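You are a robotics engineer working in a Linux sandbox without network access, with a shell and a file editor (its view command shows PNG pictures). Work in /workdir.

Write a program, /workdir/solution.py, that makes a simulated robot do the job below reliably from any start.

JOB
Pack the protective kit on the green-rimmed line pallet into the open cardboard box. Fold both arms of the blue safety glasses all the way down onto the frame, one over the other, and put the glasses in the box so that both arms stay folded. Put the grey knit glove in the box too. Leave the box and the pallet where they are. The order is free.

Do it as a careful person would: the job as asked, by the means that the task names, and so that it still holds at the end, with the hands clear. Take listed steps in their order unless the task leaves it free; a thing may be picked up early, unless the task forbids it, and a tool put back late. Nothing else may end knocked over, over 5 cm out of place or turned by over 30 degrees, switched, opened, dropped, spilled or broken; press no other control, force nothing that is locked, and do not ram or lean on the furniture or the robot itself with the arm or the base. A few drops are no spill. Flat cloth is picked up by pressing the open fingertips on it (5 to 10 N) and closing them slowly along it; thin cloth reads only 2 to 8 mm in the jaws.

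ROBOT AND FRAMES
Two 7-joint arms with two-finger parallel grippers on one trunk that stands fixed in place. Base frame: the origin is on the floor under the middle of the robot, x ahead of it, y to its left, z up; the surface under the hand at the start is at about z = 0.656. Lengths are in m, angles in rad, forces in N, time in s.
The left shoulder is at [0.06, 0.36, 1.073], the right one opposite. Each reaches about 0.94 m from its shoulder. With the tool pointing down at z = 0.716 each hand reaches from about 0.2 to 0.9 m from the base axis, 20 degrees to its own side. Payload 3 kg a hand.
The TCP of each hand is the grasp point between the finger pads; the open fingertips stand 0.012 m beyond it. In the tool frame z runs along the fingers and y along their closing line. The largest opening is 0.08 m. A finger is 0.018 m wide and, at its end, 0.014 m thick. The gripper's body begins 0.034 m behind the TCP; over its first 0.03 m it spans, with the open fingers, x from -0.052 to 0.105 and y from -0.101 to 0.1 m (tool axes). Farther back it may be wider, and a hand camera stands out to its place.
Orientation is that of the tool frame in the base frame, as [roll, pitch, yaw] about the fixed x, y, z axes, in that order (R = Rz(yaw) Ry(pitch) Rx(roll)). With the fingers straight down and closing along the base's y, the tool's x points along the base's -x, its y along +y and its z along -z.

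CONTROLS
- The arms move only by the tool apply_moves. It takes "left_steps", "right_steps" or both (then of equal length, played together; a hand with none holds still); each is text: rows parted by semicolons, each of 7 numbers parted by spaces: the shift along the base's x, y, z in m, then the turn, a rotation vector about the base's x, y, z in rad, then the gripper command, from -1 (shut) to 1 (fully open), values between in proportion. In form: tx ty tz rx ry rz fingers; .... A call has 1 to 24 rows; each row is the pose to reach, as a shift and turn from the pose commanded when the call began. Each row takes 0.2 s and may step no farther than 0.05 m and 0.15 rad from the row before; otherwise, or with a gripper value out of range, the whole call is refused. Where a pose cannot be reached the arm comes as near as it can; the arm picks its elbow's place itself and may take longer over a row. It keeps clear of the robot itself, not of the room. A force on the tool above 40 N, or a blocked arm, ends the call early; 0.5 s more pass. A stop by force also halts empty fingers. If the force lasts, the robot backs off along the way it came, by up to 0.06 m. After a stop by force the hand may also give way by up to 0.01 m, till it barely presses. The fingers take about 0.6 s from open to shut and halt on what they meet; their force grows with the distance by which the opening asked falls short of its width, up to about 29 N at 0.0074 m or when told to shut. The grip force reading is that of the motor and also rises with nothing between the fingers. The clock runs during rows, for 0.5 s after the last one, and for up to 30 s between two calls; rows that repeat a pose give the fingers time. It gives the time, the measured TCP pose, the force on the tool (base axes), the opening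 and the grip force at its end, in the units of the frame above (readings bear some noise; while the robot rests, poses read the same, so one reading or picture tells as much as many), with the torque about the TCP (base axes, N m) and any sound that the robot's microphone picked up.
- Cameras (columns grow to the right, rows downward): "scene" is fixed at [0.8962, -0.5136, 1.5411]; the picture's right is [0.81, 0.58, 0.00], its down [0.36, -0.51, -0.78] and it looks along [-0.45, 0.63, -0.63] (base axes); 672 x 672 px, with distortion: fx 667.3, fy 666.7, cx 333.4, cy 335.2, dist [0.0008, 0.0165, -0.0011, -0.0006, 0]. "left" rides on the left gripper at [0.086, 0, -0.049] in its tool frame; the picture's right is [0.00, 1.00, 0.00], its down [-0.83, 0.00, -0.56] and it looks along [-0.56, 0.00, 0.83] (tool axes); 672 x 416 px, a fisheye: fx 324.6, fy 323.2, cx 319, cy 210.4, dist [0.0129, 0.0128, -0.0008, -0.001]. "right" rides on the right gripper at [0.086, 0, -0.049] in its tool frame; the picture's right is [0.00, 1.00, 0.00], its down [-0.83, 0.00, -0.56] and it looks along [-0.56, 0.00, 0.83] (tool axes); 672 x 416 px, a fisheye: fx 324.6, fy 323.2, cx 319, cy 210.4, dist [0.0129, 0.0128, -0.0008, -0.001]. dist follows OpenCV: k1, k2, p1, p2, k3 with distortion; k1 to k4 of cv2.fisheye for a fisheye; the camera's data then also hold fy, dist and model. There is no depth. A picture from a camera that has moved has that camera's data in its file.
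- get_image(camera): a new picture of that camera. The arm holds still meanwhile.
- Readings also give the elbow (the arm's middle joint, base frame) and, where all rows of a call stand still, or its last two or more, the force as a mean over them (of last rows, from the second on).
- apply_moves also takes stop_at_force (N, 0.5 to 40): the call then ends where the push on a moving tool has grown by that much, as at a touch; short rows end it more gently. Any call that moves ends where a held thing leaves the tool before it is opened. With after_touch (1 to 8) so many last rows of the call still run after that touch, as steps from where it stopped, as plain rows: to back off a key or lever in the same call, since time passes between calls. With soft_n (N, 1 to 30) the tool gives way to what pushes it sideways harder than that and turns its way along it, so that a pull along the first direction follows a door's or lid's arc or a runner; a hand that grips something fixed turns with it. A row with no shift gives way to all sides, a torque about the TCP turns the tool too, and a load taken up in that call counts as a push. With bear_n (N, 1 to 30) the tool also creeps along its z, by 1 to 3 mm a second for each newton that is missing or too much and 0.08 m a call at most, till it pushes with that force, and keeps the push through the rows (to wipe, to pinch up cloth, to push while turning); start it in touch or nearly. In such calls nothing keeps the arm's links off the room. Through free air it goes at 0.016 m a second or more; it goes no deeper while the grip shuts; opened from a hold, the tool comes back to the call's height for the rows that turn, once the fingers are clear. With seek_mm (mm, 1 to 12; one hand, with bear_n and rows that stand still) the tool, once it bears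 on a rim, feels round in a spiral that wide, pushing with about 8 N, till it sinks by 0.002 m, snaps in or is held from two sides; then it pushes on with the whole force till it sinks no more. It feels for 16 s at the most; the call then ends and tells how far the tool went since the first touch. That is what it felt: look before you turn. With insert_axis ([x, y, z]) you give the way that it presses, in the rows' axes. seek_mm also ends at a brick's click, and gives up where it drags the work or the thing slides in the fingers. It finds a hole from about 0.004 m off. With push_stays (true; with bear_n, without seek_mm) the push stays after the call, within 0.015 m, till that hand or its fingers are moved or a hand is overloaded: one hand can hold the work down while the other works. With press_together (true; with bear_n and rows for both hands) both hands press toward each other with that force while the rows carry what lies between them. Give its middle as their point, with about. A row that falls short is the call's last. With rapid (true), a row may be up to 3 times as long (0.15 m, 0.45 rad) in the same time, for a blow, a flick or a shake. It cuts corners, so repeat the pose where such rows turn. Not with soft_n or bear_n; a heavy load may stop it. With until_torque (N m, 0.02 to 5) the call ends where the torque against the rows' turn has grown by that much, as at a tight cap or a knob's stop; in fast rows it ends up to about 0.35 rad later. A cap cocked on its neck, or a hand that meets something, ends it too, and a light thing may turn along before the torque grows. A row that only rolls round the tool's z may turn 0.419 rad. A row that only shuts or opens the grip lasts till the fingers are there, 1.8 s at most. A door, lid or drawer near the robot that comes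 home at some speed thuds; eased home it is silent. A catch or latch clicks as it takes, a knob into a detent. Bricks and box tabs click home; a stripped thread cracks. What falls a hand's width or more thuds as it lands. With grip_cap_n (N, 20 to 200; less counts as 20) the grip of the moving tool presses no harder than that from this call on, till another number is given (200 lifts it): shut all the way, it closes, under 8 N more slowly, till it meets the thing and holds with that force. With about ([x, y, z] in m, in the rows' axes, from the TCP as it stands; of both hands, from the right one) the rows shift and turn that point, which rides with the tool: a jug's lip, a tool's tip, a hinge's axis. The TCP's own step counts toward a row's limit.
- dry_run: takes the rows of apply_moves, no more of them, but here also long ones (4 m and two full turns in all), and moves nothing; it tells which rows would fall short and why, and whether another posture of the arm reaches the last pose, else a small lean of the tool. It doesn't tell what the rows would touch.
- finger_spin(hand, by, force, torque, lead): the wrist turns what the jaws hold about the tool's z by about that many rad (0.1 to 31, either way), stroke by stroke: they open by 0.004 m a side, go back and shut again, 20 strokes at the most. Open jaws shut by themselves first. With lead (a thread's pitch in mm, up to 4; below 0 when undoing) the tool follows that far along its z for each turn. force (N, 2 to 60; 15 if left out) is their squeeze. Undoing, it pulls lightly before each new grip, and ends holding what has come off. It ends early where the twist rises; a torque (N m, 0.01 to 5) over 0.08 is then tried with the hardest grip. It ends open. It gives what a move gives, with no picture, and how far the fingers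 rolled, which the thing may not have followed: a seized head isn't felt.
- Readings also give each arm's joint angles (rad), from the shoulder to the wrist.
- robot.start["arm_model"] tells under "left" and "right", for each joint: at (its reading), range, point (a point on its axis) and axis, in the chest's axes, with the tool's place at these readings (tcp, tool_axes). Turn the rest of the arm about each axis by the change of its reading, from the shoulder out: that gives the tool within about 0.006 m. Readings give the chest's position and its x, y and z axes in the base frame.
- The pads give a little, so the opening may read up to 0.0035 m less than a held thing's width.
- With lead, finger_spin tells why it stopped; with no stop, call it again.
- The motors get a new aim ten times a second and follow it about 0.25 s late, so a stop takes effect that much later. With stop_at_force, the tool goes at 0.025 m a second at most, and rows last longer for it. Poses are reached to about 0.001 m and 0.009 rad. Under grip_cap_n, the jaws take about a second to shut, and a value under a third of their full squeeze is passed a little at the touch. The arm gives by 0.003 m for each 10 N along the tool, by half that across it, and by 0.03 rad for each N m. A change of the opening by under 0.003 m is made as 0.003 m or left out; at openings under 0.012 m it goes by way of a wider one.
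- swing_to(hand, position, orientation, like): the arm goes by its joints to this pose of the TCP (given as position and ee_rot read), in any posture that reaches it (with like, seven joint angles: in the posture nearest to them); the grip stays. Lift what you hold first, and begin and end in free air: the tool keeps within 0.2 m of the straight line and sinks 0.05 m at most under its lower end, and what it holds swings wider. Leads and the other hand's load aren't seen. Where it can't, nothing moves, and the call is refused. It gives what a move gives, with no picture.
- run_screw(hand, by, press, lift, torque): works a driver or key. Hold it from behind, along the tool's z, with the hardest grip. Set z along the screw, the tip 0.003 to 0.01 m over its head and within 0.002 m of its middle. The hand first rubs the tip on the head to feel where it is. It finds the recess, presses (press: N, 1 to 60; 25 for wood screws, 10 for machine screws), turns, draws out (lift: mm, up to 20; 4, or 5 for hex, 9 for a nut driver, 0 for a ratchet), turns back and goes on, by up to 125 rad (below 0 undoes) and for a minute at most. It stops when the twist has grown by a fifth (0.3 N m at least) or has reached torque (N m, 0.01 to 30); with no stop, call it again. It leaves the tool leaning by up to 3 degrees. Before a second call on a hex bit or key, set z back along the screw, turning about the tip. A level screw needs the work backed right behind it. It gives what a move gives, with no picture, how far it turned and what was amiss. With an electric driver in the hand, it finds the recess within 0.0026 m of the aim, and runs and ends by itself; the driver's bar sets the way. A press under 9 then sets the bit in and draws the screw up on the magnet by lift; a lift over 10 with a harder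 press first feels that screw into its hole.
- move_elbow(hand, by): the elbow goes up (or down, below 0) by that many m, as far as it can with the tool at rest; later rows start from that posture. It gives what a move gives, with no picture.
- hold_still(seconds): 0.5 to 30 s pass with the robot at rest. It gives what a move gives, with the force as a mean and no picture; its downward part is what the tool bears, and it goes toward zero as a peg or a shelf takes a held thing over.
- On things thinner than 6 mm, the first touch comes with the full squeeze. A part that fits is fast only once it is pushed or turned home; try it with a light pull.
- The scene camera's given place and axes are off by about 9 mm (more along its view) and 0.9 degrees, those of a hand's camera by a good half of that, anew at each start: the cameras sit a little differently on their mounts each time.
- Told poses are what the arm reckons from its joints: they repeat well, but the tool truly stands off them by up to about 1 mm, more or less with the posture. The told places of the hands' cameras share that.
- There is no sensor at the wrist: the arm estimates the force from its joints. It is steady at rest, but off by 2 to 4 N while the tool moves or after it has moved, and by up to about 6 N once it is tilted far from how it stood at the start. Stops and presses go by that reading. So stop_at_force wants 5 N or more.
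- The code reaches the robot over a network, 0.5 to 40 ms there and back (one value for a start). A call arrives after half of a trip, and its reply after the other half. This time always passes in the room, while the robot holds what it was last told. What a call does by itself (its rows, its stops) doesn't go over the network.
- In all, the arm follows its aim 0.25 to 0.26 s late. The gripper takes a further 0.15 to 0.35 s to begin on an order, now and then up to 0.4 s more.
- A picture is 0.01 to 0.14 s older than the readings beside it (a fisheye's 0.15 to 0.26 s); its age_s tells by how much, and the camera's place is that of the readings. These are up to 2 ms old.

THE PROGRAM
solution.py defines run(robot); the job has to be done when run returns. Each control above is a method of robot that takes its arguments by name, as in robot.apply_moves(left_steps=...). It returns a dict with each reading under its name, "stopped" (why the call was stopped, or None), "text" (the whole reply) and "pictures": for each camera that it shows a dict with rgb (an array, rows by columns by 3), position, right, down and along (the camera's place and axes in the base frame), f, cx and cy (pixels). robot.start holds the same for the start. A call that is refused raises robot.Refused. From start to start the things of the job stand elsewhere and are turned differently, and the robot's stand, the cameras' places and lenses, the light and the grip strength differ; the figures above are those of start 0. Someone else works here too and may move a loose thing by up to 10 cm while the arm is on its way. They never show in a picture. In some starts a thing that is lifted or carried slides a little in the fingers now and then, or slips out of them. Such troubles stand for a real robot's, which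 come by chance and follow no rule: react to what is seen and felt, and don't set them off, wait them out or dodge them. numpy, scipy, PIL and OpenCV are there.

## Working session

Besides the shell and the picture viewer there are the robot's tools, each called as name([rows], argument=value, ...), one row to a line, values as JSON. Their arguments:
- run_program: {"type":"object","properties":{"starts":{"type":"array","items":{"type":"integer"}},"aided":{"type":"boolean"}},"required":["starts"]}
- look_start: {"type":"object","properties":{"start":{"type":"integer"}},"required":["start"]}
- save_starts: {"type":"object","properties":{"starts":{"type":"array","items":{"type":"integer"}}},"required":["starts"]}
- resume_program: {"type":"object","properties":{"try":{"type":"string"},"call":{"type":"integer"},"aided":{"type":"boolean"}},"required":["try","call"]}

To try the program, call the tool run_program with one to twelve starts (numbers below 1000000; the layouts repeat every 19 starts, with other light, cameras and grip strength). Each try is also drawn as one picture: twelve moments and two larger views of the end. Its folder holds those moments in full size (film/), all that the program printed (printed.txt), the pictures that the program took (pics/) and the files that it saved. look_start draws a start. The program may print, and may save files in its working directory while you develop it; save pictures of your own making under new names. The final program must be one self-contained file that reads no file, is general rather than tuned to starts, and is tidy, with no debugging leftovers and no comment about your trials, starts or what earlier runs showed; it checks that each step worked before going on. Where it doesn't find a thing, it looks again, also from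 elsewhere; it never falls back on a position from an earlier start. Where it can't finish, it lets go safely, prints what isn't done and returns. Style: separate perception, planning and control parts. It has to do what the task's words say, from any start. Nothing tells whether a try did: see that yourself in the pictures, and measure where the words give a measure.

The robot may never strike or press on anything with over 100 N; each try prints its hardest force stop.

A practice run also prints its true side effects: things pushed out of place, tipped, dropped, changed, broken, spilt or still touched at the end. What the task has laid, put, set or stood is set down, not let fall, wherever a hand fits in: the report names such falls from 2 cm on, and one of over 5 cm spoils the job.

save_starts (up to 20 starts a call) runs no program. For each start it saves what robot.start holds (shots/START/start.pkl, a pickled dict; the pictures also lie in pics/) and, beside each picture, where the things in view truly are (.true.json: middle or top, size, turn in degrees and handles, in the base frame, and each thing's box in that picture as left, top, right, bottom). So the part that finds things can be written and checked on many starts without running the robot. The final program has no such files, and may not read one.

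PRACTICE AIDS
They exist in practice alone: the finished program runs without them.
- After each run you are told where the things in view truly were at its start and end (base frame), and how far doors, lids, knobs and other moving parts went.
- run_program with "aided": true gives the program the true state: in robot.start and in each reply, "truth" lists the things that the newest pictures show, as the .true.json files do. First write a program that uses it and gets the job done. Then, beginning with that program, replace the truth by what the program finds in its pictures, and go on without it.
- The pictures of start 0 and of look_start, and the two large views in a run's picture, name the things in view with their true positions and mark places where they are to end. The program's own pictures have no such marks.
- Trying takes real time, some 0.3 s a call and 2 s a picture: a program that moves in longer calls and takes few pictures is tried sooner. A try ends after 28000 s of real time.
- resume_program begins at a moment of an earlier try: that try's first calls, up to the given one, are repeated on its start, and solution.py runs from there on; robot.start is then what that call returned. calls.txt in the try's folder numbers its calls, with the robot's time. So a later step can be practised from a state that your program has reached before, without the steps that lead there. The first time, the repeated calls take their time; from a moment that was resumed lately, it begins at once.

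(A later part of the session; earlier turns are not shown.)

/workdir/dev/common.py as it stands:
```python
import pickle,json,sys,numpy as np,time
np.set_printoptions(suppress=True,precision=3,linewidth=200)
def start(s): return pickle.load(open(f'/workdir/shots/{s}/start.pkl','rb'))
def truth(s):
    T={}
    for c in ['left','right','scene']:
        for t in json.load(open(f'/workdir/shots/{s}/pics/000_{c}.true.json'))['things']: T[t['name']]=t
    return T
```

```bash
cd /workdir/dev; cat p3a_arm.py p3b_plans.py
```

```text
# ======================================================================================
# Planning: the arm's kinematics and body, and the search for clear tool paths
# ======================================================================================

def hand_spheres():
    """Spheres (x, y, z, radius) in the tool frame that fill the gripper's body and flange."""
    spheres = [(0, y, -0.053, 0.020) for y in np.linspace(-0.083, 0.083, 9)]
    spheres += [(0, y, -0.076, 0.031) for y in np.linspace(-0.073, 0.073, 7)]
    spheres += [(-0.038, y, z, 0.017) for y in (-0.009, 0.009) for z in (-0.056, -0.078)]
    spheres += [(0.090, 0, -0.062, 0.027), (0.062, 0, -0.080, 0.015), (0.040, 0, -0.090, 0.015)]
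    spheres += [(0, 0, -0.125, 0.047), (0, 0, -0.160, 0.047), (0, 0.06, -0.125, 0.030), (0, -0.06, -0.125, 0.030)]
    return np.array(spheres)


def finger_spheres(opening):
    """Spheres in the tool frame that fill the fingers at this opening."""
    return np.array([(0, side * (opening / 2 + out), z, radius) for side in (-1, 1)
                     for out, z, radius in ((0.007, 0.003, 0.009), (0.010, -0.012, 0.011), (0.014, -0.027, 0.013))])


class ArmModel:
    """One arm's kinematics and bulk. All methods work on many postures at once."""

    def __init__(self, model, chest):
        self.zero = np.array(model["at"])
        self.limits = np.array(model["range"])
        self.points = np.array(model["point"]) + chest
        self.axes = unit(model["axis"])
        self.tcp = np.array(model["tcp"]) + chest
        self.tool_axes = Rotation.from_matrix(np.array(model["tool_axes"]).T).as_matrix()
        self.cross = np.array([np.cross(np.eye(3), axis) for axis in self.axes])
        self.shoulder = self.points[0]
        self.link_spheres = self._link_spheres()

    def _link_spheres(self):
        """Spheres that fill the elbow, forearm and wrist, as {joint: (x, y, z, radius) rows}."""
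        elbow, wrist, down = self.points[3], self.points[4], self.tool_axes[:, 2]
        ahead = self.points[6] - wrist
        ahead = unit(ahead - down * (ahead @ down))
        side = np.cross(down, ahead)
        along = self.axes[4] * np.sign(self.axes[4] @ (wrist - elbow))
        forearm = [(0.055, 0.0, 0.058), (0.082, 0.0, 0.054), (0.088, 0.05, 0.042), (0.084, 0.09, 0.042),
                   (0.072, 0.13, 0.043), (0.045, 0.17, 0.048), (0.015, 0.21, 0.058), (0.0, 0.26, 0.062),
                   (0.0, 0.32, 0.065)]
        head = [(0.0, 0.0, 0.053), (0.045, 0.0, 0.053), (0.088, -0.035, 0.049), (0.088, 0.015, 0.049)]
        return {3: np.array([[*elbow, 0.09]]),
                4: np.array([[*(wrist + side * s - along * back), r] for s, back, r in forearm]),
                5: np.array([[*(wrist + ahead * a + down * d), r] for a, d, r in head])}

    def frames(self, joints):
        """Each link's rigid motion from the reference posture, as (rotations, shifts)."""
        rotation, shift, frames = np.eye(3)[None], np.zeros((1, 3)), []
        for point, cross, angle in zip(self.points, self.cross, (np.atleast_2d(joints) - self.zero).T):
            angle = angle[:, None, None]
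            step = np.eye(3) + np.sin(angle) * cross + (1 - np.cos(angle)) * (cross @ cross)
            shift = shift + (rotation @ (point - step @ point)[..., None])[..., 0]
            rotation = rotation @ step
            frames.append((rotation, shift))
        return frames

    def tool(self, frames):
        rotation, shift = frames[6]
        return rotation @ self.tcp + shift, rotation @ self.tool_axes

    def follow(self, joints, position, orientation, rounds=3, roll=None):
        """Move the joints to a tool pose by the least change, as the robot's controller does.

        With `roll`, the upper arm's roll joint is held at that angle instead.
        Returns the joints and how far the pose is missed.
        """
        joints = np.array(joints, float)
        if roll is not None:
            joints[:, 2] = roll
        for left in range(rounds, -1, -1):
            frames = self.frames(joints)
            tcp, axes = self.tool(frames)
            error = np.hstack([position - tcp, 0.2 * turn_between(axes, orientation)])
            if not left:
                return joints, np.linalg.norm(error, axis=1)
            spin = np.stack([r @ axis for (r, _), axis in zip(frames, self.axes)], axis=1)
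            pivot = np.stack([r @ point + s for (r, s), point in zip(frames, self.points)], axis=1)
            jacobian = np.concatenate([np.cross(spin, tcp[:, None] - pivot), 0.2 * spin], axis=2)
            if roll is not None:
                jacobian[:, 2] = 0
            normal = jacobian.transpose(0, 2, 1) @ jacobian + 2e-5 * np.eye(6)
            step = (jacobian @ np.linalg.solve(normal, error[..., None]))[..., 0]
            step *= np.minimum(1, 0.4 / (np.abs(step).max(axis=1, keepdims=True) + 1e-9))
            joints = np.clip(joints + step, *self.limits.T)

    def posture(self, position, orientation, roll=0.0):
        """The elbow-up posture, with an unflipped wrist, for each tool pose."""
        position, orientation = np.atleast_2d(position), np.reshape(orientation, (-1, 3, 3))
        seed = np.tile([0.0, 0.1, 0.0, 2.0, 0.0, 1.04, 0.0], (len(position), 1))
        seed[:, 0] = azimuth(position - self.shoulder) * np.sign(self.axes[0, 2])
        _, axes = self.tool(self.frames(seed))
        spin = turn_between(axes, orientation)[:, 2] * np.sign(self.axes[6, 2])
        middle = self.limits[6].mean()
        seed[:, 6] = np.clip(middle + wrap(spin - middle), *self.limits[6])
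        return self.follow(seed, position, orientation, rounds=12, roll=roll)

    def slack(self, joints):
        """Distance from the nearest joint limit, counting a stretched elbow as one."""
        to_limits = np.minimum(joints - self.limits[:, 0], self.limits[:, 1] - joints).min(axis=1)
        return np.minimum(to_limits, joints[:, 3] - 0.5)

    def body(self, joints, extra):
        """Centres and radii of the arm's spheres; `extra` adds spheres in the tool frame."""
        frames = self.frames(joints)
        tcp, axes = self.tool(frames)
        groups = [(spheres, *frames[joint]) for joint, spheres in self.link_spheres.items()]
        groups += [(HAND_SPHERES, axes, tcp), (extra, axes, tcp)]
        centres = [s[..., :3] @ rotation.transpose(0, 2, 1) + shift[:, None] for s, rotation, shift in groups]
        radii = [s[..., 3].reshape(-1, s.shape[-2])[0] for s, _, _ in groups]
        return np.concatenate(centres, axis=1), np.concatenate(radii)


HAND_SPHERES = hand_spheres()


HAND_SPHERES = hand_spheres()
NO_POINTS = np.zeros((0, 3))
WALL_GAP = 0.010            # least distance kept from the box,
THING_GAP = 0.007           # from other things,
WORK_GAP = 0.0035           # and of the gripper's body from the thing worked on
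AMPLE_MARGIN = 0.020        # more room than this makes a path no better
HOVER_EMPTY = 0.075         # height of the TCP over the box's rim while the arm swings
HOVER_LOADED = 0.140
HOVER_REACH = 0.71          # farthest that the TCP hovers from the shoulder
DESCENT_STEPS = 7
SWEEP_STEPS = 11
CARRY_STEPS = 6


@dataclass
class Path:
    """Tool poses for one hand, with the postures in which they start and end."""
    hand: str
    positions: np.ndarray
    orientations: np.ndarray
    joints: np.ndarray
    end_joints: np.ndarray
    score: float

    def poses(self, start=0, stop=None):
        return list(zip(self.positions, self.orientations))[start:stop]


@dataclass
class Hold:
    """How a thing may be taken, and its bulk when carried."""
    point: np.ndarray       # the TCP's place on it
    grips: list             # pairs of a tool orientation and its cost
    opening: float
    widths: tuple           # what the jaws read while they hold it
    body: np.ndarray
    base: np.ndarray        # the spot under its middle, on what it lies on
    yaw: float
    release_lift: float     # how much higher it is let go than it was taken
    carry_lift: float       # how high it is lifted to be moved over the pallet

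    def laid(self, spots, points):
        """Where points of the thing come to be when it is set down at each spot (x, y, z, turn)."""
        return (points - self.base) @ turn(spots[:, 3:] * Z).transpose(0, 2, 1) + spots[:, None, :3]

    def moved(self, thing, spot):
        """The thing as it lies once it is set down at a spot."""
        return replace(thing, origin=self.laid(spot[None], thing.origin[None])[0, 0],
                       axes=turn(Z * spot[3]) @ thing.axes)


def grips_across(yaw, leans, rolls=(0.0,)):
    """Orientations whose jaws close across the heading `yaw`, leaning along it and rolled about it."""
    def both_ways(sizes):
        return sorted({sign * size for size in sizes for sign in (-1, 1)})
    return [(turn(heading(yaw) * roll) @ tool_down(yaw + flip, lean, yaw), 0.015 * abs(lean) + 0.1 * abs(roll))
            for flip, lean, roll in product((0, np.pi), both_ways(leans), both_ways(rolls))]


def frame_hold(glasses):
    """Across the left end of the frame, where the lens rises and neither arm meets the fingers."""
    return Hold(glasses.world([-0.052, 0.0, 0.021]), grips_across(glasses.yaw, (0.0, 0.2, 0.4)), 0.07,
                (0.028, 0.055), glasses.points(), glasses.base, glasses.yaw, 0.001, 0.04)


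def arm_hold(glasses, arm):
    """By the top of a standing arm."""
    along = Glasses.arm_axes(arm, glasses.folds[arm])[0] @ glasses.axes.T
    grips = grips_across(glasses.yaw + np.pi / 2, (0.0, 0.25, 0.5, 0.7), (0.0, 0.25))
    return Hold(glasses.world(HINGES[arm] - 0.002 * Y) + 0.086 * along, grips, 0.04,
                (0.001, 0.012), glasses.points(), glasses.base, glasses.yaw, 0.0, 0.04)


def wrist_hold(glove):
    """Across the glove's wrist, short of the thumb."""
    return Hold(glove.world([0.043, 0.0, 0.017]), grips_across(glove.yaw, (0.0, 0.2, 0.4)), FULL_OPENING,
                (0.002, 0.035), glove.points(), glove.base, glove.yaw, 0.012, 0.085)


def finger_hold(glove):
    """Across the ends of the glove's fingers, to draw it away from the box."""
    return Hold(glove.world([0.160, -0.013 * glove.thumb, 0.015]), grips_across(glove.yaw, (0.0, 0.2, 0.4)),
                FULL_OPENING, (0.002, 0.045), glove.points(), glove.base, glove.yaw, 0.006, 0.02)


def distance_to(points, centres):
    return cKDTree(points).query(centres)[0] if len(points) else np.full(centres.shape[:-1], np.inf)


def crowding(points, laid):
    """The cost of laying a thing close to, or over, these points."""
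    apart = distance_to(points * (X + Y), laid * (X + Y))
    return 0.08 * np.clip(1 - apart.min(axis=1) / 0.03, 0, 1) ** 2 + 0.3 * np.mean(apart < 0.014, axis=1)


class Planner:
    """Chooses tool paths that the arms can follow without touching anything but their work."""

    def __init__(self, start):
        chest = np.array(start["chest position"])
        self.arms = {hand: ArmModel(start["arm_model"][hand], chest) for hand in HANDS}
        self.box = None

    # ---- paths in general ----

    def descent(self, hand, position, hover):
        """Positions from a hover straight down to `position`; a far hover is drawn in a little."""
        top = np.array([position[0], position[1], max(self.box.rim + hover, position[2])])
        out = (top - self.arms[hand].shoulder) * (X + Y)
        start = top - unit(out) * max(np.linalg.norm(out) - HOVER_REACH, 0)
        top[2] = max(top[2] - 0.06, position[2])
        return np.vstack([start, np.linspace(top, position, DESCENT_STEPS - 1)])

    def rank(self, hand, positions, orientations, costs, opening, others=NO_POINTS, work=None, load=None, joints=None):
        """The candidates that are reachable and clear, best first, as (index, Path).

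        positions is candidates x steps x 3; orientations has one entry for each candidate, or for
        each of its steps. No part of the arm may touch `others`. `work` gives, for each step, the
        points that only the fingers may touch. `load` are points in the tool frame that have to
        clear the box's walls. `joints` is the posture to start from, if the arm has no choice.
        """
        arm, fingers, (count, steps) = self.arms[hand], finger_spheres(opening), positions.shape[:2]
        orientations = np.broadcast_to(np.reshape(orientations, (count, -1, 3, 3)), (count, steps, 3, 3))
        extra = fingers if load is None else np.vstack([fingers, np.column_stack([load, np.full(len(load), 0.004)])])
        tool = np.vstack([HAND_SPHERES, extra])
        at_end = tool[:, :3] @ orientations[:, -1].transpose(0, 2, 1) + positions[:, -1:]
        alive = np.flatnonzero((self.box.wall_distance(at_end) - tool[:, 3]).min(axis=1) > WALL_GAP)
        if not len(alive):
            return []
        first = np.zeros((count, 7))
        first[alive] = arm.posture(positions[alive, 0], orientations[alive, 0])[0] if joints is None else joints
        joints, margin = first[alive], np.full(len(alive), AMPLE_MARGIN)
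        for step in range(steps):
            joints, miss = arm.follow(joints, positions[alive, step], orientations[alive, step])
            centres, radii = arm.body(joints, extra)
            body = len(radii) - len(extra)
            own = body + len(fingers)
            to_work = distance_to(work[step] if work else NO_POINTS, centres[:, :body]) - radii[:body]
            margin = np.min([
                margin,
                (self.box.wall_distance(centres) - radii).min(axis=1) - WALL_GAP,
                (centres[:, :body, 2] - radii[:body]).min(axis=1) - self.box.floor - THING_GAP,
                (distance_to(others, centres[:, :own]) - radii[:own]).min(axis=1) - THING_GAP,
                3 * (to_work.min(axis=1) - WORK_GAP),
                0.1 * (arm.slack(joints) - 0.08),
                np.where(miss < 0.002, np.inf, -1)], axis=0)
            alive, joints, margin = alive[margin > 0], joints[margin > 0], margin[margin > 0]
            if not len(alive):
                return []
        paths = [(i, Path(hand, positions[i], orientations[i], first[i], end, room - costs[i]))
                 for i, end, room in zip(alive, joints, margin)]
        return sorted(paths, key=lambda pair: -pair[1].score)

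    def best(self, *arguments, **options):
        paths = self.rank(*arguments, **options)
        return paths[0][1] if paths else None

    def high_pose(self, hand, ahead, outward, yaw=0.0):
        """A pose well above all things, placed from the hand's shoulder."""
        arm = self.arms[hand]
        position = arm.shoulder + [ahead, outward * np.sign(arm.shoulder[1]), 0.17]
        joints = arm.posture(position, tool_down(yaw))[0][0]
        return Path(hand, position[None], tool_down(yaw)[None], joints, joints, 0.0)

    def parking(self, hand):
        """A pose beside the work, out of the other arm's way."""
        return self.high_pose(hand, 0.32, 0.12)

    def lookouts(self):
        """Poses from which the hand cameras together see all that the arms reach."""
        return [self.high_pose(hand, ahead, outward) for hand in HANDS
                for ahead, outward in ((0.35, -0.15), (0.60, -0.15), (0.50, -0.36))]

    def nearer_hand(self, place):
        return min(HANDS, key=lambda hand: np.linalg.norm(place - self.arms[hand].shoulder))

    # ---- looking ----

    def look(self, hand, points, yaws, lean=0.0, distance=0.34):
        """A hover from which the hand's camera sees the points, near one of `yaws` and the given lean."""
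        middle = (points.min(axis=0) + points.max(axis=0)) / 2
        positions, orientations, costs = [], [], []
        for yaw, tilt, aim in product(np.arange(24) * np.pi / 12, (-0.2, 0.0, 0.2, 0.4, 0.55), (0.08, 0.25, 0.42)):
            orientation = tool_down(yaw, tilt, yaw)
            slope = CAMERA_PITCH - tilt - aim
            sight = heading(yaw) * np.sin(slope) - Z * np.cos(slope)
            eye_over_tcp = orientation @ CAMERA_IN_TOOL
            rise = max(distance * np.cos(slope), self.box.rim + HOVER_EMPTY + eye_over_tcp[2] - middle[2])
            eye = middle - sight * rise / np.cos(slope)
            unseen = np.mean(self.box.hides(eye, points) | ~self._in_sight(points - eye, orientation))
            positions.append([eye - eye_over_tcp])
            orientations.append(orientation)
            costs.append(unseen + 0.1 * np.abs(wrap(yaw - np.array(yaws))).min() + 0.15 * abs(tilt - lean) + 0.1 * aim)
        return self.best(hand, np.array(positions), np.array(orientations), costs, FULL_OPENING)

    @staticmethod
    def _in_sight(offsets, orientation):
        sine, cosine = np.sin(CAMERA_PITCH), np.cos(CAMERA_PITCH)
        x, y, z = (offsets @ orientation @ np.array([[0, 1, 0], [-cosine, 0, -sine], [-sine, 0, cosine]]).T).T
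        across = np.hypot(x, y) + 1e-9
        x, y = np.arctan2(across, z) * np.array([x, y]) / across
        return clear_of_hand(x, y + 0.03, FULL_OPENING) & (y > -0.58) & (np.abs(x) < 0.9)

    # ---- folding ----

    def fold_by(self, hand, glasses, arm, others):
        """The shut fingertips come down behind one arm, sweep it round its hinge to the stop, and rise."""
        angles = np.linspace(min(glasses.folds[arm], FOLD_STOP - 0.1), FOLD_STOP, SWEEP_STEPS)
        tips = np.array(list(product((-0.009, 0.009), (-0.014, 0.014), (0.0, -FINGERTIP))))
        leans = [(0.0, 0.0)] + list(product((0.25, 0.5, 0.7), np.arange(8) * np.pi / 4))

        def touching(orientation, angle, gap):
            along, inward, _ = Glasses.arm_axes(arm, angle) @ glasses.axes.T
            radius = np.interp(angle, [0, FOLD_STOP], [0.078, 0.064])
            tip = glasses.world(HINGES[arm] - 0.001 * Y) + along * radius - orientation[:, 2] * FINGERTIP
            return tip - inward * ((tips @ orientation.T @ inward).max() + ROD_RADIUS + 0.0015 + gap)

        positions, orientations, costs = [], [], []
        for quarter, twist, (lean, toward) in product(range(4), (0.0, -0.3, 0.3), leans):
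            orientation = tool_down(glasses.yaw + quarter * np.pi / 2 + twist, lean, glasses.yaw + toward)
            sweep = [touching(orientation, angle, 0.0) for angle in angles]
            positions.append(np.vstack([self.descent(hand, touching(orientation, angles[0], 0.018), HOVER_EMPTY),
                                        sweep, self.descent(hand, sweep[-1], HOVER_EMPTY)[::-2]]))
            orientations.append(orientation)
            costs.append(0.012 * lean + 0.012 * abs(twist) + 0.002 * (quarter % 2))
        angles = np.r_[np.full(DESCENT_STEPS, angles[0]), angles, np.full(DESCENT_STEPS, FOLD_STOP)]
        still = np.vstack([others, resample(glasses.arm(1 - arm), 0.008)]) if glasses.folds[1 - arm] < 1.3 else others
        work = [np.vstack([resample(glasses.arm(arm, angle), 0.008), glasses.world(BROW)]) for angle in angles]
        return self.best(hand, np.array(positions), np.array(orientations), costs, 0.0, still, work)

    def fold(self, glasses, arm, others, busy_hand=None):
        """The best path that folds an arm, or None. The hand already at work is favoured."""
        paths = [self.fold_by(hand, glasses, arm, others) for hand in HANDS]
        return max(filter(None, paths), key=lambda path: path.score + 0.006 * (path.hand == busy_hand), default=None)

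    # ---- carrying ----

    def takes(self, hand, hold, others):
        """The ways in which a hand can come down on a thing, best first."""
        orientations, costs = zip(*hold.grips)
        positions = np.repeat(self.descent(hand, hold.point, HOVER_LOADED)[None], len(costs), axis=0)
        work = [hold.body] * DESCENT_STEPS
        return [path for _, path in self.rank(hand, positions, orientations, costs, hold.opening, others, work)]

    def puts(self, hand, grip, hold, spots, costs, others):
        """The ways down from a hover that set a held thing on one of the spots, best first."""
        if not len(spots):
            return []
        ends = hold.laid(spots, hold.point[None])[:, 0] + Z * hold.release_lift
        positions = np.array([self.descent(hand, end, HOVER_LOADED) for end in ends])
        load = (thinned(hold.body, 40) - hold.point) @ grip
        return self.rank(hand, positions, turn(spots[:, 3:] * Z) @ grip, costs, hold.opening, others, load=load)

    def box_spots(self, hold):
        """The spots at which a thing lies on the box's floor, clear of its walls."""
        grid = product(np.linspace(-0.12, 0.12, 13), np.linspace(-0.08, 0.08, 9), np.arange(12) * np.pi / 6)
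        spots = np.array([[*self.box.world([x, y, BOX_FLOOR]), self.box.yaw + yaw - hold.yaw] for x, y, yaw in grid])
        return spots[self.box.contains(hold.laid(spots, hold.body), WALL_GAP + 0.004).all(axis=1)]

    def footprints(self, hold):
        """Parts of the box's floor that a thing and the fingers that lay it could take, with their costs."""
        spots, options = self.box_spots(hold), []
        ways = [(hand, take.orientations[-1], 0.0) for hand in HANDS for take in self.takes(hand, hold, NO_POINTS)[:2]]
        ways += [(self.nearer_hand(self.box.origin), grip, 0.012) for grip, cost in hold.grips if cost == 0]
        for hand, grip, extra in ways:
            shape = np.vstack([hold.body, finger_spheres(hold.opening + 0.02)[:, :3] @ grip.T + hold.point])
            laid = hold.laid(spots, shape)
            paths = self.puts(hand, grip, hold, spots, np.full(len(spots), extra), NO_POINTS)
            options += [(laid[i], -path.score) for i, path in paths[::len(paths) // 80 + 1]]
        return options

    def pack(self, hold, others, next_hold=None):
        """The best paths that take a thing and lay it in the box, as (take, put, spot), or None.

        With `next_hold`, room is left in the box for that thing.
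        """
        spots = self.box_spots(hold)
        laid = hold.laid(spots, hold.body[::2])
        costs = crowding(others, laid)
        footprints = self.footprints(next_hold) if next_hold else []
        if footprints:
            costs += np.min([crowding(shape, laid) + cost for shape, cost in footprints], axis=0)
        plans = [(take, put, spots[i]) for hand in HANDS for take in self.takes(hand, hold, others)[:4]
                 for i, put in self.puts(hand, take.orientations[-1], hold, spots, costs, others)[:1]]
        return max(plans, key=lambda plan: plan[0].score + plan[1].score, default=None)

    # ---- making room ----

    def glasses_workable(self, glasses, others):
        """Whether the glasses can be folded and packed from where they lie."""
        if self.pack(frame_hold(replace(glasses, folds=np.full(2, FOLD_STOP))), others) is None:
            return False
        for arm in glasses.open_arms:
            if not any(self.fold_by(hand, glasses, arm, others) for hand in HANDS):
                return False
            glasses = glasses.with_folded(arm)
        return True

    def pallet_spots(self, hold, bare, others):
        """Spots on the bare pallet where the hand nearer to the box can take a thing, and their costs."""
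        grid = np.array(list(product(np.arange(-0.39, 0.31, 0.03), np.arange(-0.3, 0.31, 0.03), [0.0],
                                     np.arange(-4, 5) * np.pi / 6)))
        spots = grid + [*hold.base, 0.0]
        laid = hold.laid(spots, thinned(hold.body, 40))
        room = np.minimum(bare.room_at(laid), distance_to(others, laid) - 0.02).min(axis=1)
        costs = (0.04 * np.linalg.norm(grid[:, :2], axis=1) + 0.003 * np.abs(grid[:, 3]) - 0.5 * np.minimum(room, 0.04)
                 - 0.2 * np.minimum(self.box.wall_distance(laid).min(axis=1), 0.12))
        spots, costs = spots[room > 0.015], costs[room > 0.015]
        hand, best = self.nearer_hand(self.box.origin), np.full(len(spots), np.inf)
        for grip in [grip for grip, cost in hold.grips if cost == 0]:
            for i, path in self.puts(hand, grip, hold, spots, costs, others):
                best[i] = min(best[i], -path.score)
        return spots[np.isfinite(best)], best[np.isfinite(best)]

    def shifts(self, take, hold, spots, costs, others):
        """The ways low over the pallet from a take to each of the spots, best first."""
        shares = np.r_[np.linspace(0, 1, CARRY_STEPS), 1.0]
        lifts = np.r_[np.full(CARRY_STEPS, hold.carry_lift), hold.release_lift]
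        ends = hold.laid(spots, hold.point[None])
        positions = hold.point + shares[:, None] * (ends - hold.point) + lifts[:, None] * Z
        spins = turn((spots[:, 3, None] * shares).reshape(-1, 1) * Z).reshape(len(spots), -1, 3, 3)
        grip = take.orientations[-1]
        load = (thinned(hold.body, 40) - hold.point) @ grip
        return self.rank(take.hand, positions, spins @ grip, costs, hold.opening, others, load=load,
                         joints=take.end_joints)

    def make_room(self, thing, holds, packing_hold, bare, others, workable):
        """A move to a spot on the pallet where the thing is `workable`, as (hold, take, shift, spot), or None."""
        spots, costs = self.pallet_spots(packing_hold, bare, others)
        for hold in holds if len(spots) else ():
            takes = sorted((take for hand in HANDS for take in self.takes(hand, hold, others)), key=lambda t: -t.score)
            plans = [(take, shift, spots[i]) for take in takes[:3]
                     for i, shift in self.shifts(take, hold, spots, costs, others)[:12:3]]
            for take, shift, spot in sorted(plans, key=lambda plan: -plan[0].score - plan[1].score)[:6]:
                if workable(hold.moved(thing, spot)):
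                    return hold, take, shift, spot
        return None
```

```bash
cd /workdir/dev; cat p4_control.py p5_job.py
```

```text
# ======================================================================================
# Control: moves, jaws and pictures
# ======================================================================================

MOST_ROWS = 24
FREE_STEP = 0.030           # length of a row in free air,
LOADED_STEP = 0.018         # with a thing in the hand,
NEAR_STEP = 0.007           # and close to the work
TURN_STEP = 0.10
TOUCH_FORCE = 7.0


class Setback(Exception):
    """A step did not go as planned; the scene has to be looked at again."""


class Rig:
    """The robot's arms, jaws and cameras."""

    def __init__(self, robot):
        self.robot, self.readings = robot, robot.start
        self.openings = dict.fromkeys(HANDS, FULL_OPENING)
        self.cameras = {name: Camera(picture) for name, picture in robot.start["pictures"].items()}
        self.first_views = [View(self.cameras[name], picture) for name, picture in robot.start["pictures"].items()]

    def pose(self, hand):
        return (np.array(self.readings[f"{hand}_position"]),
                Rotation.from_euler("xyz", self.readings[f"{hand}_ee_rot"]).as_matrix())

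    def width(self, hand):
        return self.readings[f"{hand}_gripper_width"]

    def view(self, name):
        """A picture taken at rest, since the hand cameras lag behind the readings."""
        self.readings = self.robot.hold_still(seconds=0.5)
        picture = self.robot.get_image(camera=name)["pictures"][name]
        return View(self.cameras[name], picture, self.width(name) if name in HANDS else FULL_OPENING)

    def swing(self, path):
        """Go by the joints to the hover at which a path starts."""
        angles = Rotation.from_matrix(path.orientations[0]).as_euler("xyz")
        self._call(self.robot.swing_to, hand=path.hand, position=path.positions[0].tolist(),
                   orientation=angles.tolist(), like=path.joints.tolist())
        if self.readings["stopped"] or np.linalg.norm(self.pose(path.hand)[0] - path.positions[0]) > 0.01:
            raise Setback(f"the {path.hand} hand did not reach its hover")

    def glide(self, hand, poses, step=FREE_STEP):
        """Move in straight lines through the poses."""
        stop = self._play(hand, self._rows(hand, poses, step))
        if stop:
            raise Setback(f"the {hand} hand was stopped: {stop}")

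    def feel(self, hand, position, step):
        """Move slowly to a position, stopping at a touch. Returns whether it touched."""
        rows = self._rows(hand, [(position, self.pose(hand)[1])], step)
        return bool(self._play(hand, rows, stop_at_force=TOUCH_FORCE))

    def jaws(self, hand, opening):
        """Open or shut the jaws. Returns the width that they come to."""
        self.openings[hand] = opening
        self._play(hand, [self.pose(hand)])
        return self.width(hand)

    def _rows(self, hand, poses, step):
        """The way through the poses, cut into steps that the controller accepts."""
        rows = [self.pose(hand)]
        for position, orientation in poses:
            last_position, last_orientation = rows[-1]
            shift, spin = position - last_position, turn_between(last_orientation, orientation)
            count = int(max(np.linalg.norm(shift) / step, np.linalg.norm(spin) / TURN_STEP)) + 1
            rows += [(last_position + shift * share, turn(spin * share) @ last_orientation)
                     for share in np.arange(1, count + 1) / count]
        return rows[1:]

    def _play(self, hand, rows, **options):
        """Send the rows. Returns why they were stopped, or None."""
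        grip = 2 * self.openings[hand] / FULL_OPENING - 1
        for first in range(0, len(rows), MOST_ROWS):
            position, orientation = self.pose(hand)
            steps = "; ".join(" ".join(f"{number:.5f}" for number in (*(p - position), *turn_between(orientation, o), grip))
                              for p, o in rows[first:first + MOST_ROWS])
            self._call(self.robot.apply_moves, **{f"{hand}_steps": steps}, **options)
            if self.readings["stopped"]:
                return self.readings["stopped"]
        return None

    def _call(self, control, **arguments):
        try:
            self.readings = control(**arguments)
        except self.robot.Refused as refusal:
            raise Setback(f"a move was refused: {refusal}") from refusal


class Pilot:
    """Makes whole motions of one hand at a time, with the other hand parked."""

    def __init__(self, rig, planner):
        self.rig, self.planner = rig, planner
        self.busy_hand = None

    def rise(self, hand, hover=HOVER_EMPTY, step=FREE_STEP):
        position, orientation = self.rig.pose(hand)
        if self.planner.box is not None and position[2] < self.planner.box.rim + hover - 0.005:
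            way = self.planner.descent(hand, position, hover)[-2::-1]
            self.rig.glide(hand, [(point, orientation) for point in way], step)

    def park(self, hand):
        parking = self.planner.parking(hand)
        if np.linalg.norm(self.rig.pose(hand)[0] - parking.positions[0]) > 0.02:
            self.rise(hand)
            self.rig.swing(parking)

    def fly(self, path):
        """Bring a hand to the hover at which a path starts."""
        self.park(HANDS[1 - HANDS.index(path.hand)])
        self.rise(path.hand)
        self.rig.swing(path)
        self.busy_hand = path.hand

    def come_down(self, path, opening, check):
        """Follow a path's descent, calling `check` at its hover and again shortly before its end."""
        self.fly(path)
        self.rig.jaws(path.hand, opening)
        check(path.hand)
        self.rig.glide(path.hand, path.poses(1, DESCENT_STEPS - 1))
        check(path.hand)
        self.rig.glide(path.hand, path.poses(DESCENT_STEPS - 1, DESCENT_STEPS), NEAR_STEP)

    def fold(self, path, check):
        """Sweep an arm of the glasses down, and press it lightly onto its stop."""
        self.come_down(path, 0.0, check)
        sweep = path.poses(DESCENT_STEPS, DESCENT_STEPS + SWEEP_STEPS)
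        end, orientation = sweep.pop()
        self.rig.glide(path.hand, sweep + [(end + 0.003 * Z, orientation)], NEAR_STEP)
        self.rig.feel(path.hand, end - 0.002 * Z, 0.0005)
        self.rig.glide(path.hand, [(end + 0.02 * Z, orientation)], NEAR_STEP)
        self.rise(path.hand)

    def pick(self, take, hold, check):
        self.come_down(take, hold.opening, check)
        self.rig.jaws(take.hand, 0.0)
        self.check_grip(take.hand, hold)

    def holds(self, hand, hold):
        return self.rig.openings[hand] == 0 and hold.widths[0] < self.rig.width(hand) < hold.widths[1]

    def check_grip(self, hand, hold):
        if not self.holds(hand, hold):
            raise Setback(f"the {hand} hand does not hold its thing")

    def lay(self, path, hold, start):
        """Follow a path from the step `start` on, feel for the support at its end, and let go."""
        hand, end = path.hand, path.positions[-1]
        self.rig.glide(hand, path.poses(start, -1) + [(end + 0.02 * Z, path.orientations[-1])], LOADED_STEP)
        self.check_grip(hand, hold)
        self.rig.feel(hand, end, 0.002)
        self.release(hand, hold)

    def release(self, hand, hold):
        self.rig.jaws(hand, hold.opening)
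        position, orientation = self.rig.pose(hand)
        self.rig.glide(hand, [(position + 0.04 * Z, orientation)], NEAR_STEP)
        self.rise(hand)

    def put_back(self, take, hold):
        """After a setback: return what the hand still holds to where it lay, and let go."""
        if not self.holds(take.hand, hold):
            self.release(take.hand, hold)
        elif np.linalg.norm(self.rig.pose(take.hand)[0] - hold.point) < 0.01:
            self.release(take.hand, hold)
        else:
            self.rise(take.hand, HOVER_LOADED, LOADED_STEP)
            self.rig.swing(take)
            self.lay(take, hold, 1)

    def carry(self, take, put, hold, check, check_box):
        """Take a thing, lift it over the rim, and lay it in the box."""
        try:
            self.pick(take, hold, check)
            self.rig.glide(take.hand, take.poses(0, -1)[::-1], LOADED_STEP)
            self.check_grip(take.hand, hold)
            self.rig.swing(put)
            check_box(take.hand)
            self.lay(put, hold, 1)
        except Setback:
            self.put_back(take, hold)
            raise

    def shift(self, take, path, hold, check):
        """Take a thing, and move it low over the pallet."""
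        try:
            self.pick(take, hold, check)
            self.lay(path, hold, 0)
        except Setback:
            self.put_back(take, hold)
            raise


# ======================================================================================
# The job: keep track of the things, and choose the next step from what is seen
# ======================================================================================

PALLET_HEIGHT = 0.72        # first guess; the fit of the glasses measures it
GOOD_MATCH = 0.75
MOST_STEPS = 14             # for each of the two things


class NotFound(Exception):
    """A thing was not seen, although it was looked for from several places."""


def surroundings(place, size):
    """The corners of a cube that rests on a place."""
    return place + size * (np.array(list(product((-0.5, 0.5), repeat=3))) + Z / 2)


class Scout:
    """Moves the hand cameras to find the things, and holds what is known about them."""

    def __init__(self, rig, planner, pilot):
        self.rig, self.planner, self.pilot = rig, planner, pilot
        self.table = PALLET_HEIGHT
        self.glasses = self.glove = None
        self.calibrated = set()
        self.views = list(rig.first_views)      # the latest pictures, oldest first

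    @property
    def box(self):
        return self.planner.box

    def view(self, name):
        self.views = self.views[-3:] + [self.rig.view(name)]
        return self.views[-1]

    def look(self, hand, points, yaws, lean=0.0, distance=0.34):
        """A list with one view of the points, or an empty one if the hand can't get there."""
        path = self.planner.look(hand, points, yaws, lean, distance)
        if path is None:
            return []
        self.pilot.fly(path)
        self.rig.jaws(hand, FULL_OPENING)
        return [self.view(hand)]

    def wider_search(self):
        """Groups of views from ever more places: the latest ones, then new ones all over the work."""
        yield self.views[::-1]
        for hand in HANDS:
            self.pilot.park(hand)
        yield [self.view("scene")]
        for lookout in self.planner.lookouts():
            self.pilot.fly(lookout)
            yield [self.view(lookout.hand)]

    def hand_for(self, place):
        """The hand that is to look at a place: the one at work, if it is not too far away."""
        hand = self.pilot.busy_hand
        if hand is None or np.linalg.norm((place - self.planner.arms[hand].shoulder)[:2]) > HOVER_REACH:
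            return self.planner.nearer_hand(place)
        return hand

    def support_at(self, place):
        return self.box.floor if self.box.contains(place) else self.table

    # ---- the box ----

    def spot_box(self):
        for views in self.wider_search():
            near = spot_colour(views, cardboard_mask, self.table + 0.6 * BOX_HEIGHT, 0.25)
            box = None if near is None else fit_box(views, near, self.table, 0.008)
            if box is not None:
                self.planner.box = box
                return
        raise NotFound("the box")

    def measure_box(self):
        """Fit the box in a view from above it."""
        for _ in range(3):
            rim = self.box.corners(BOX_RIM + 0.02, BOX_HEIGHT + 0.001)
            views = self.look(self.hand_for(self.box.origin), rim, self.box.yaw + np.array([-1, 1]) * np.pi / 2, 0.3, 0.38)
            box = fit_box(views, self.box.origin, self.table, 0.004)
            if box is not None and (box_match(views[0], box) or 0) > 0.7:
                self.planner.box = box
                return
            self.spot_box()
        raise NotFound("the box")

    def check_box(self, hand):
        if box_has_moved(self.view(hand), self.box):
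            self.planner.box = fit_box(self.views[-1:], self.box.origin, self.table, 0.004)
            raise Setback("the box has been moved")

    # ---- the glasses ----

    def examine_glasses(self, hand, near):
        """Fit the glasses in views from three sides. This also calibrates the hand's camera, once."""
        camera = self.rig.cameras[hand]
        toward, views = azimuth(near - self.planner.arms[hand].shoulder), []
        for side, lean in ((-1.3, 0.3), (0.0, 0.0), (1.3, 0.15)):
            place = np.array([*near[:2], self.support_at(near)])
            views += self.look(hand, surroundings(place, 0.13), [toward + side], lean)
            seen = spot_colour(views, frame_mask, place[2] + 0.04, 0.09)
            if seen is None:
                return False
            near = seen
        glasses, mounts, match = search_glasses(views, near, self.support_at(near), self.box,
                                                () if hand in self.calibrated else (camera,))
        if match < GOOD_MATCH:
            return False
        if not self.calibrated and not self.box.contains(glasses.middle):
            self.table = glasses.lowest
        camera.mount = mounts.get(camera, camera.mount)
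        self.calibrated.add(hand)
        self.glasses = glasses
        return True

    def find_glasses(self, hand=None):
        for views in self.wider_search():
            near = spot_colour(views, frame_mask, self.table + 0.04, 0.09)
            if near is not None and self.examine_glasses(hand or self.hand_for(near), near):
                return
        raise NotFound("the glasses")

    def track_glasses(self, expected):
        """Look at the glasses from the side, where they are expected; search if they are not there."""
        sides = expected.yaw + np.array([-1, 1]) * np.pi / 2
        views = self.look(self.hand_for(expected.middle), expected.points(), sides)
        if views:
            glasses, _ = fit_glasses(views, expected, self.support_at(expected.middle))
            if worst_match(views, glasses, self.box) > 0.88:
                self.glasses = glasses
                return
        self.find_glasses()

    def check_glasses(self, hand):
        self.check_box(hand)
        view = self.views[-1]
        if glasses_match(view, self.glasses, self.box) is None:
            return
        seen, _ = fit_glasses([view], self.glasses, self.glasses.lowest)
        moved = np.linalg.norm(seen.world(BROW) - self.glasses.world(BROW), axis=1).max()
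        if moved > 0.007 or worst_match([view], self.glasses, self.box, 0.005) < 0.5:
            raise Setback("the glasses have been moved")

    # ---- the glove ----

    def track_glove(self, expected):
        """Look at the glove from above, where it is expected. Returns whether it was found."""
        toward = azimuth(expected.base - self.planner.arms[self.hand_for(expected.base)].shoulder)
        for view in self.look(self.hand_for(expected.base), expected.points(), [toward], 0.3):
            glove = find_glove(view, self.table, self.box)
            if glove is not None:
                self.glove = glove
                return True
        return False

    def find_glove(self):
        if self.glove is not None and self.track_glove(self.glove):
            return
        for views in self.wider_search():
            glimpse = next(filter(None, (find_glove(view, self.table, self.box) for view in views)), None)
            if glimpse is not None and self.track_glove(glimpse):
                return
        raise NotFound("the glove")

    def check_glove(self, hand):
        self.check_box(hand)
        view, hem = self.views[-1], self.glove.hem
        if view.sees(self.glove.world([[0, -0.03, 0.016], [0, 0.03, 0.016]]), self.box).all():
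            if not any(np.linalg.norm(middle - hem) < 0.010 for middle, _ in find_hems(view, hem[2])):
                raise Setback("the glove has been moved")

    # ---- the pallet ----

    def bare_top(self, place):
        """A map of the free pallet around a place, from two views."""
        hand = self.planner.nearer_hand(place - Y * 0.2)
        toward, views = azimuth(place - self.planner.arms[hand].shoulder), []
        for side in (-0.8, 0.8):
            views += self.look(hand, surroundings(place, 0.1), [toward + side], 0.3, 0.45)
        return BareTop(views, place, self.table, self.box)


class Packer:
    """Does the job step by step, looking again after each step."""

    def __init__(self, robot):
        self.rig, self.planner = Rig(robot), Planner(robot.start)
        self.pilot = Pilot(self.rig, self.planner)
        self.scout = Scout(self.rig, self.planner, self.pilot)

    def survey(self):
        scout = self.scout
        scout.spot_box()
        for hand in HANDS:
            scout.find_glasses(hand)
        scout.measure_box()
        scout.find_glove()

    def glasses_done(self):
        glasses = self.scout.glasses
        return self.planner.box.contains(glasses.points()).all() and not glasses.open_arms

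    def glove_done(self):
        return self.planner.box.contains(self.scout.glove.points()).mean() > 0.9

    def glasses_step(self):
        """Do the next thing that the glasses need. Returns how they are expected to lie after it."""
        scout, planner = self.scout, self.planner
        glasses, others = scout.glasses, scout.glove.points()
        folded = replace(glasses, folds=np.full(2, FOLD_STOP))
        if not glasses.lens_down:
            raise NotFound("a way to turn the glasses")
        if planner.box.contains(glasses.middle) or planner.glasses_workable(glasses, others):
            if glasses.open_arms:
                arm = glasses.open_arms[0]
                path = planner.fold(glasses, arm, others, self.pilot.busy_hand)
                if path is None:
                    raise NotFound("a way to fold")
                self.pilot.fold(path, scout.check_glasses)
                return glasses.with_folded(arm)
            hold = frame_hold(glasses)
            take, put, spot = planner.pack(hold, others, None if self.glove_done() else wrist_hold(scout.glove))
            self.pilot.carry(take, put, hold, scout.check_glasses, scout.check_box)
            return hold.moved(glasses, spot)
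        holds = [arm_hold(glasses, arm) for arm in glasses.open_arms] + [frame_hold(glasses)]
        plan = planner.make_room(glasses, holds, frame_hold(folded), scout.bare_top(glasses.base), others,
                                 lambda moved: planner.glasses_workable(moved, others))
        if plan is None:
            raise NotFound("room for the glasses")
        hold, take, shift, spot = plan
        self.pilot.shift(take, shift, hold, scout.check_glasses)
        return hold.moved(glasses, spot)

    def glove_step(self):
        """Pack the glove, or first move it to where it can be packed. Returns how it is expected to lie."""
        scout, planner = self.scout, self.planner
        glove, others = scout.glove, scout.glasses.points()
        hold = wrist_hold(glove)
        plan = planner.pack(hold, others)
        if plan is None or (plan[1].score < -0.03 and plan[1].hand != planner.nearer_hand(planner.box.origin)):
            room = planner.make_room(glove, [hold, finger_hold(glove)], hold, scout.bare_top(glove.hem), others,
                                     lambda moved: planner.pack(wrist_hold(moved), others) is not None)
            if room is not None:
                hold, take, shift, spot = room
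                self.pilot.shift(take, shift, hold, scout.check_glove)
                return hold.moved(glove, spot)
        if plan is None:
            raise NotFound("a way to pack the glove")
        take, put, spot = plan
        self.pilot.carry(take, put, hold, scout.check_glove, scout.check_box)
        return hold.moved(glove, spot)

    def work(self):
        scout = self.scout
        self.survey()
        for _ in range(2 * MOST_STEPS):
            try:
                if not self.glasses_done():
                    scout.track_glasses(self.glasses_step())
                elif not self.glove_done():
                    scout.glove = self.glove_step()
                    scout.find_glove()
                    if self.glove_done():
                        scout.track_glasses(scout.glasses)
                else:
                    return
            except Setback as setback:
                print(f"Looking again: {setback}.")
                scout.measure_box()
                scout.find_glove()
                scout.track_glasses(scout.glasses)


def run(robot):
    packer = Packer(robot)
    try:
        packer.work()
    except (NotFound, Setback) as trouble:
        print(f"Not found: {trouble}.")
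    for hand in HANDS:
        packer.pilot.park(hand)
    print("done", packer.glasses_done(), packer.glove_done())
```

```bash
cd /workdir/dev; cat x_log.py x_trace.py lib.py build.sh; ls /workdir /workdir/dev
```

```text
# ---------------- dev only: logging wrapper ----------------
import pickle, time
np.set_printoptions(suppress=True, precision=3, linewidth=200)
class Spy:
    def __init__(s, robot):
        s._r = robot; s.start = robot.start; s.Refused = robot.Refused; s.log = []; s.last = robot.start; s.n = 0
        s.truth = {t['name']: t for t in robot.start.get('truth', [])}; s.tag = ''; s.say = print
    def __getattr__(s, name):
        f = getattr(s._r, name)
        def call(**kw):
            s.n += 1
            r = f(**kw)
            if name == 'get_image':
                T = {t['name']: t for t in r.get('truth') or []}; s.truth.update(T)
                s.log.append((s.tag, kw['camera'], r['pictures'][kw['camera']], r.get('truth'), {k: v for k, v in s.last.items() if k not in ('pictures', 'text')}))
            else:
                s.last = r
                if r.get('stopped') and 'as was asked' not in r['stopped'] or 'sound' in r: s.say('STOP', r.get('stopped'), r.get('sound', ''))
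            return r
        return call
    def save(s):
        pickle.dump(s.log, open('log.pkl', 'wb')); pickle.dump(s.start, open('start.pkl', 'wb'))
_run = run
def run(robot):
    import traceback, builtins
    spy = Spy(robot); out = open('trace.txt', 'w'); depth = [0]
    def say(*a): print('%5.1f #%-3d' % (spy.last['clock'], spy.n) + ' ' * depth[0], *a, file=out, flush=True)
    spy.say = say
    def show(a):
        if isinstance(a, Path): return '%s[%s s%.0f]' % (a.hand[0], a.positions[-1].round(3), a.score * 1e3)
        if isinstance(a, Glasses): return 'G%s y%.0f up%s f%s' % (a.origin.round(3), np.degrees(a.yaw), a.axes[2].round(2), np.degrees(a.folds).round(1))
        if isinstance(a, Glove): return 'V%s y%.0f t%d' % (a.origin.round(3), np.degrees(a.yaw), a.thumb)
        if isinstance(a, Box): return 'B%s y%.1f' % (a.origin.round(3), np.degrees(a.yaw))
        if isinstance(a, (str, int, float, np.bool_)): return str(a)[:40]
        if isinstance(a, np.ndarray) and a.size == 3: return str(a.round(3))
        return ''
    def tr(kind):
        T = spy.truth; g = T.get('safety glasses')
        if kind == 'g' and g: return 'TRUE %s y%s tilt%s f%s' % (g['centre'], g['yaw'], g['tilt'], [T.get(n, {}).get('now') for n in ('glasses left arm', 'glasses right arm')])
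        if kind == 'v' and 'knit glove' in T: return 'TRUE %s' % T['knit glove']['centre']
        if kind == 'b' and 'open carton' in T: return 'TRUE %s y%s' % (T['open carton']['top'], T['open carton']['yaw'])
        return ''
    def hook(cls, name, after=None):
        f = getattr(cls, name, None)
        if f is None: return
        def g(self, *a, **k):
            if not after: say('>' + name, ' '.join(filter(None, map(show, a))))
            old = spy.tag; spy.tag = name; depth[0] += 1; t = time.process_time()
            try: r = f(self, *a, **k)
            except Exception as e:
                depth[0] -= 1; spy.tag = old
                if not hasattr(e, 'said'): e.said = 1; say('!' + name, repr(e)[:200])
                raise
            depth[0] -= 1; spy.tag = old
            if after: say(name, show(r), after(self, *a))
            return r
        setattr(cls, name, g)
    G = lambda s, *a: show(s.glasses) + ' ' + tr('g') + ' pic%d' % len(spy.log)
    V = lambda s, *a: show(s.glove) + (' mid%s ' % s.glove.base.round(3) if s.glove else '') + tr('v') + ' pic%d' % len(spy.log)
    for n in ('examine_glasses', 'track_glasses'): hook(Scout, n, G)
    hook(Scout, 'track_glove', V)
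    for n in ('spot_box', 'measure_box'): hook(Scout, n, lambda s, *a: show(s.box) + ' ' + tr('b'))
    for n in ('check_glasses', 'check_glove', 'bare_top'): hook(Scout, n, lambda s, *a, n=n: tr('g' if 'sses' in n else 'v') + ' pic%d' % len(spy.log))
    for n in ('fold', 'carry', 'shift', 'put_back', 'roll'): hook(Pilot, n)
    hook(Pilot, 'check_grip', lambda s, h, *a: 'w%.4f z%.3f' % (s.rig.width(h), s.rig.pose(h)[0][2]))
    hook(Rig, 'feel', lambda s, h, p, *a: 'left%.4f F%s w%.4f' % (np.linalg.norm(s.pose(h)[0] - p), s.readings[h + '_wrist_force'], s.width(h)))
    try: _run(spy)
    except Exception: say(traceback.format_exc()); raise
    finally: say('END cpu %.0f' % time.process_time()); spy.save()
from common import *
from mont import mont
import glob
_src=''.join(open(f).read() for f in sorted(glob.glob('/workdir/dev/p[1-5]*.py'),key=lambda f:f.split('/')[-1].replace('p1_','p1a')))
open('/workdir/tmp/_all.py','w').write(_src)
exec(compile(_src,'/workdir/tmp/_all.py','exec'))
def load(run):
    d=glob.glob(f'/workdir/runs/{run}')[0]; L=pickle.load(open(d+'/log.pkl','rb'))
    S=pickle.load(open(d+'/start.pkl','rb')); C={n:Camera(p) for n,p in S['pictures'].items()}
    V=[]
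    for tag,c,p,T,r in L:
        v=View(C[c],p,r.get(c+'_gripper_width',.08)); v.tag,v.name,v.T,v.r=tag,c,{t['name']:t for t in T or []},r; V.append(v)
    return S,C,V
def true_glasses(T):
    g=T['safety glasses']; return Glasses(np.array([*g['centre'][:2],g['centre'][2]-.02]),turn(Z*np.radians(g['yaw'])),np.radians([T.get(n,{'now':0})['now'] for n in('glasses left arm','glasses right arm')]))
def true_box(T):
    c=T['open carton']; return Box(np.array([*c['top'][:2],0.72]),np.radians(c['yaw']))
def draw(v,G=None,B=None,gl=None,pts=None,scale=1):
    im=cv2.resize(np.clip(v.rgb,0,255).astype(np.uint8)[...,::-1],None,fx=scale,fy=scale,interpolation=cv2.INTER_CUBIC)
    def dots(P,col):
        for x,y in v.project(P): cv2.circle(im,(int(round((x+.5)*scale-.5)),int(round((y+.5)*scale-.5))),1 if scale>1 else 0,col,-1)
    if G is not None:
        for r in G.rods(): dots(resample(r,.004),(0,255,255))
        dots(G.world(LENS_EDGES),(0,255,0))
    if B is not None:
        for half,h in((BOX_RIM,BOX_HEIGHT),(BOX_FLAPS,BOX_FLAP_HEIGHT),(BOX_INNER,BOX_FLOOR)):
            c=B.corners(half,h); dots(resample(np.vstack([c,c[:1]]),.005),(0,0,255))
    if gl is not None: dots(gl.world(gl.outline()),(255,0,255))
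    if pts is not None: dots(pts,(255,255,0))
    return im
#!/bin/bash
# usage: build.sh [extra dev files...]; with none, the final program
cd /workdir/dev
cat p1_geometry.py p1b_things.py p2a_view.py p2b_find.py p3a_arm.py p3b_plans.py p4_control.py $(ls p5*.py 2>/dev/null) "$@" > ../solution.py
python -m py_compile ../solution.py && rm -rf ../__pycache__ && wc -l ../solution.py
/workdir:
dev
pics
runs
shots
solution.py
start0
tmp

/workdir/dev:
base0.py
build.sh
common.py
feas.py
fit0.py
fit1.py
fit2.py
fit3.py
iktest.py
kin0.py
lib.py
mont.py
ov0.py
p1_geometry.py
p1b_things.py
p2a_view.py
p2b_find.py
p3a_arm.py
p3b_plans.py
p4_control.py
p5_job.py
t_cal.py
t_col.py
t_lay.py
t_mask.py
t_plan.py
t_start.py
t_x.py
x_exp.py
x_log.py
x_trace.py
```

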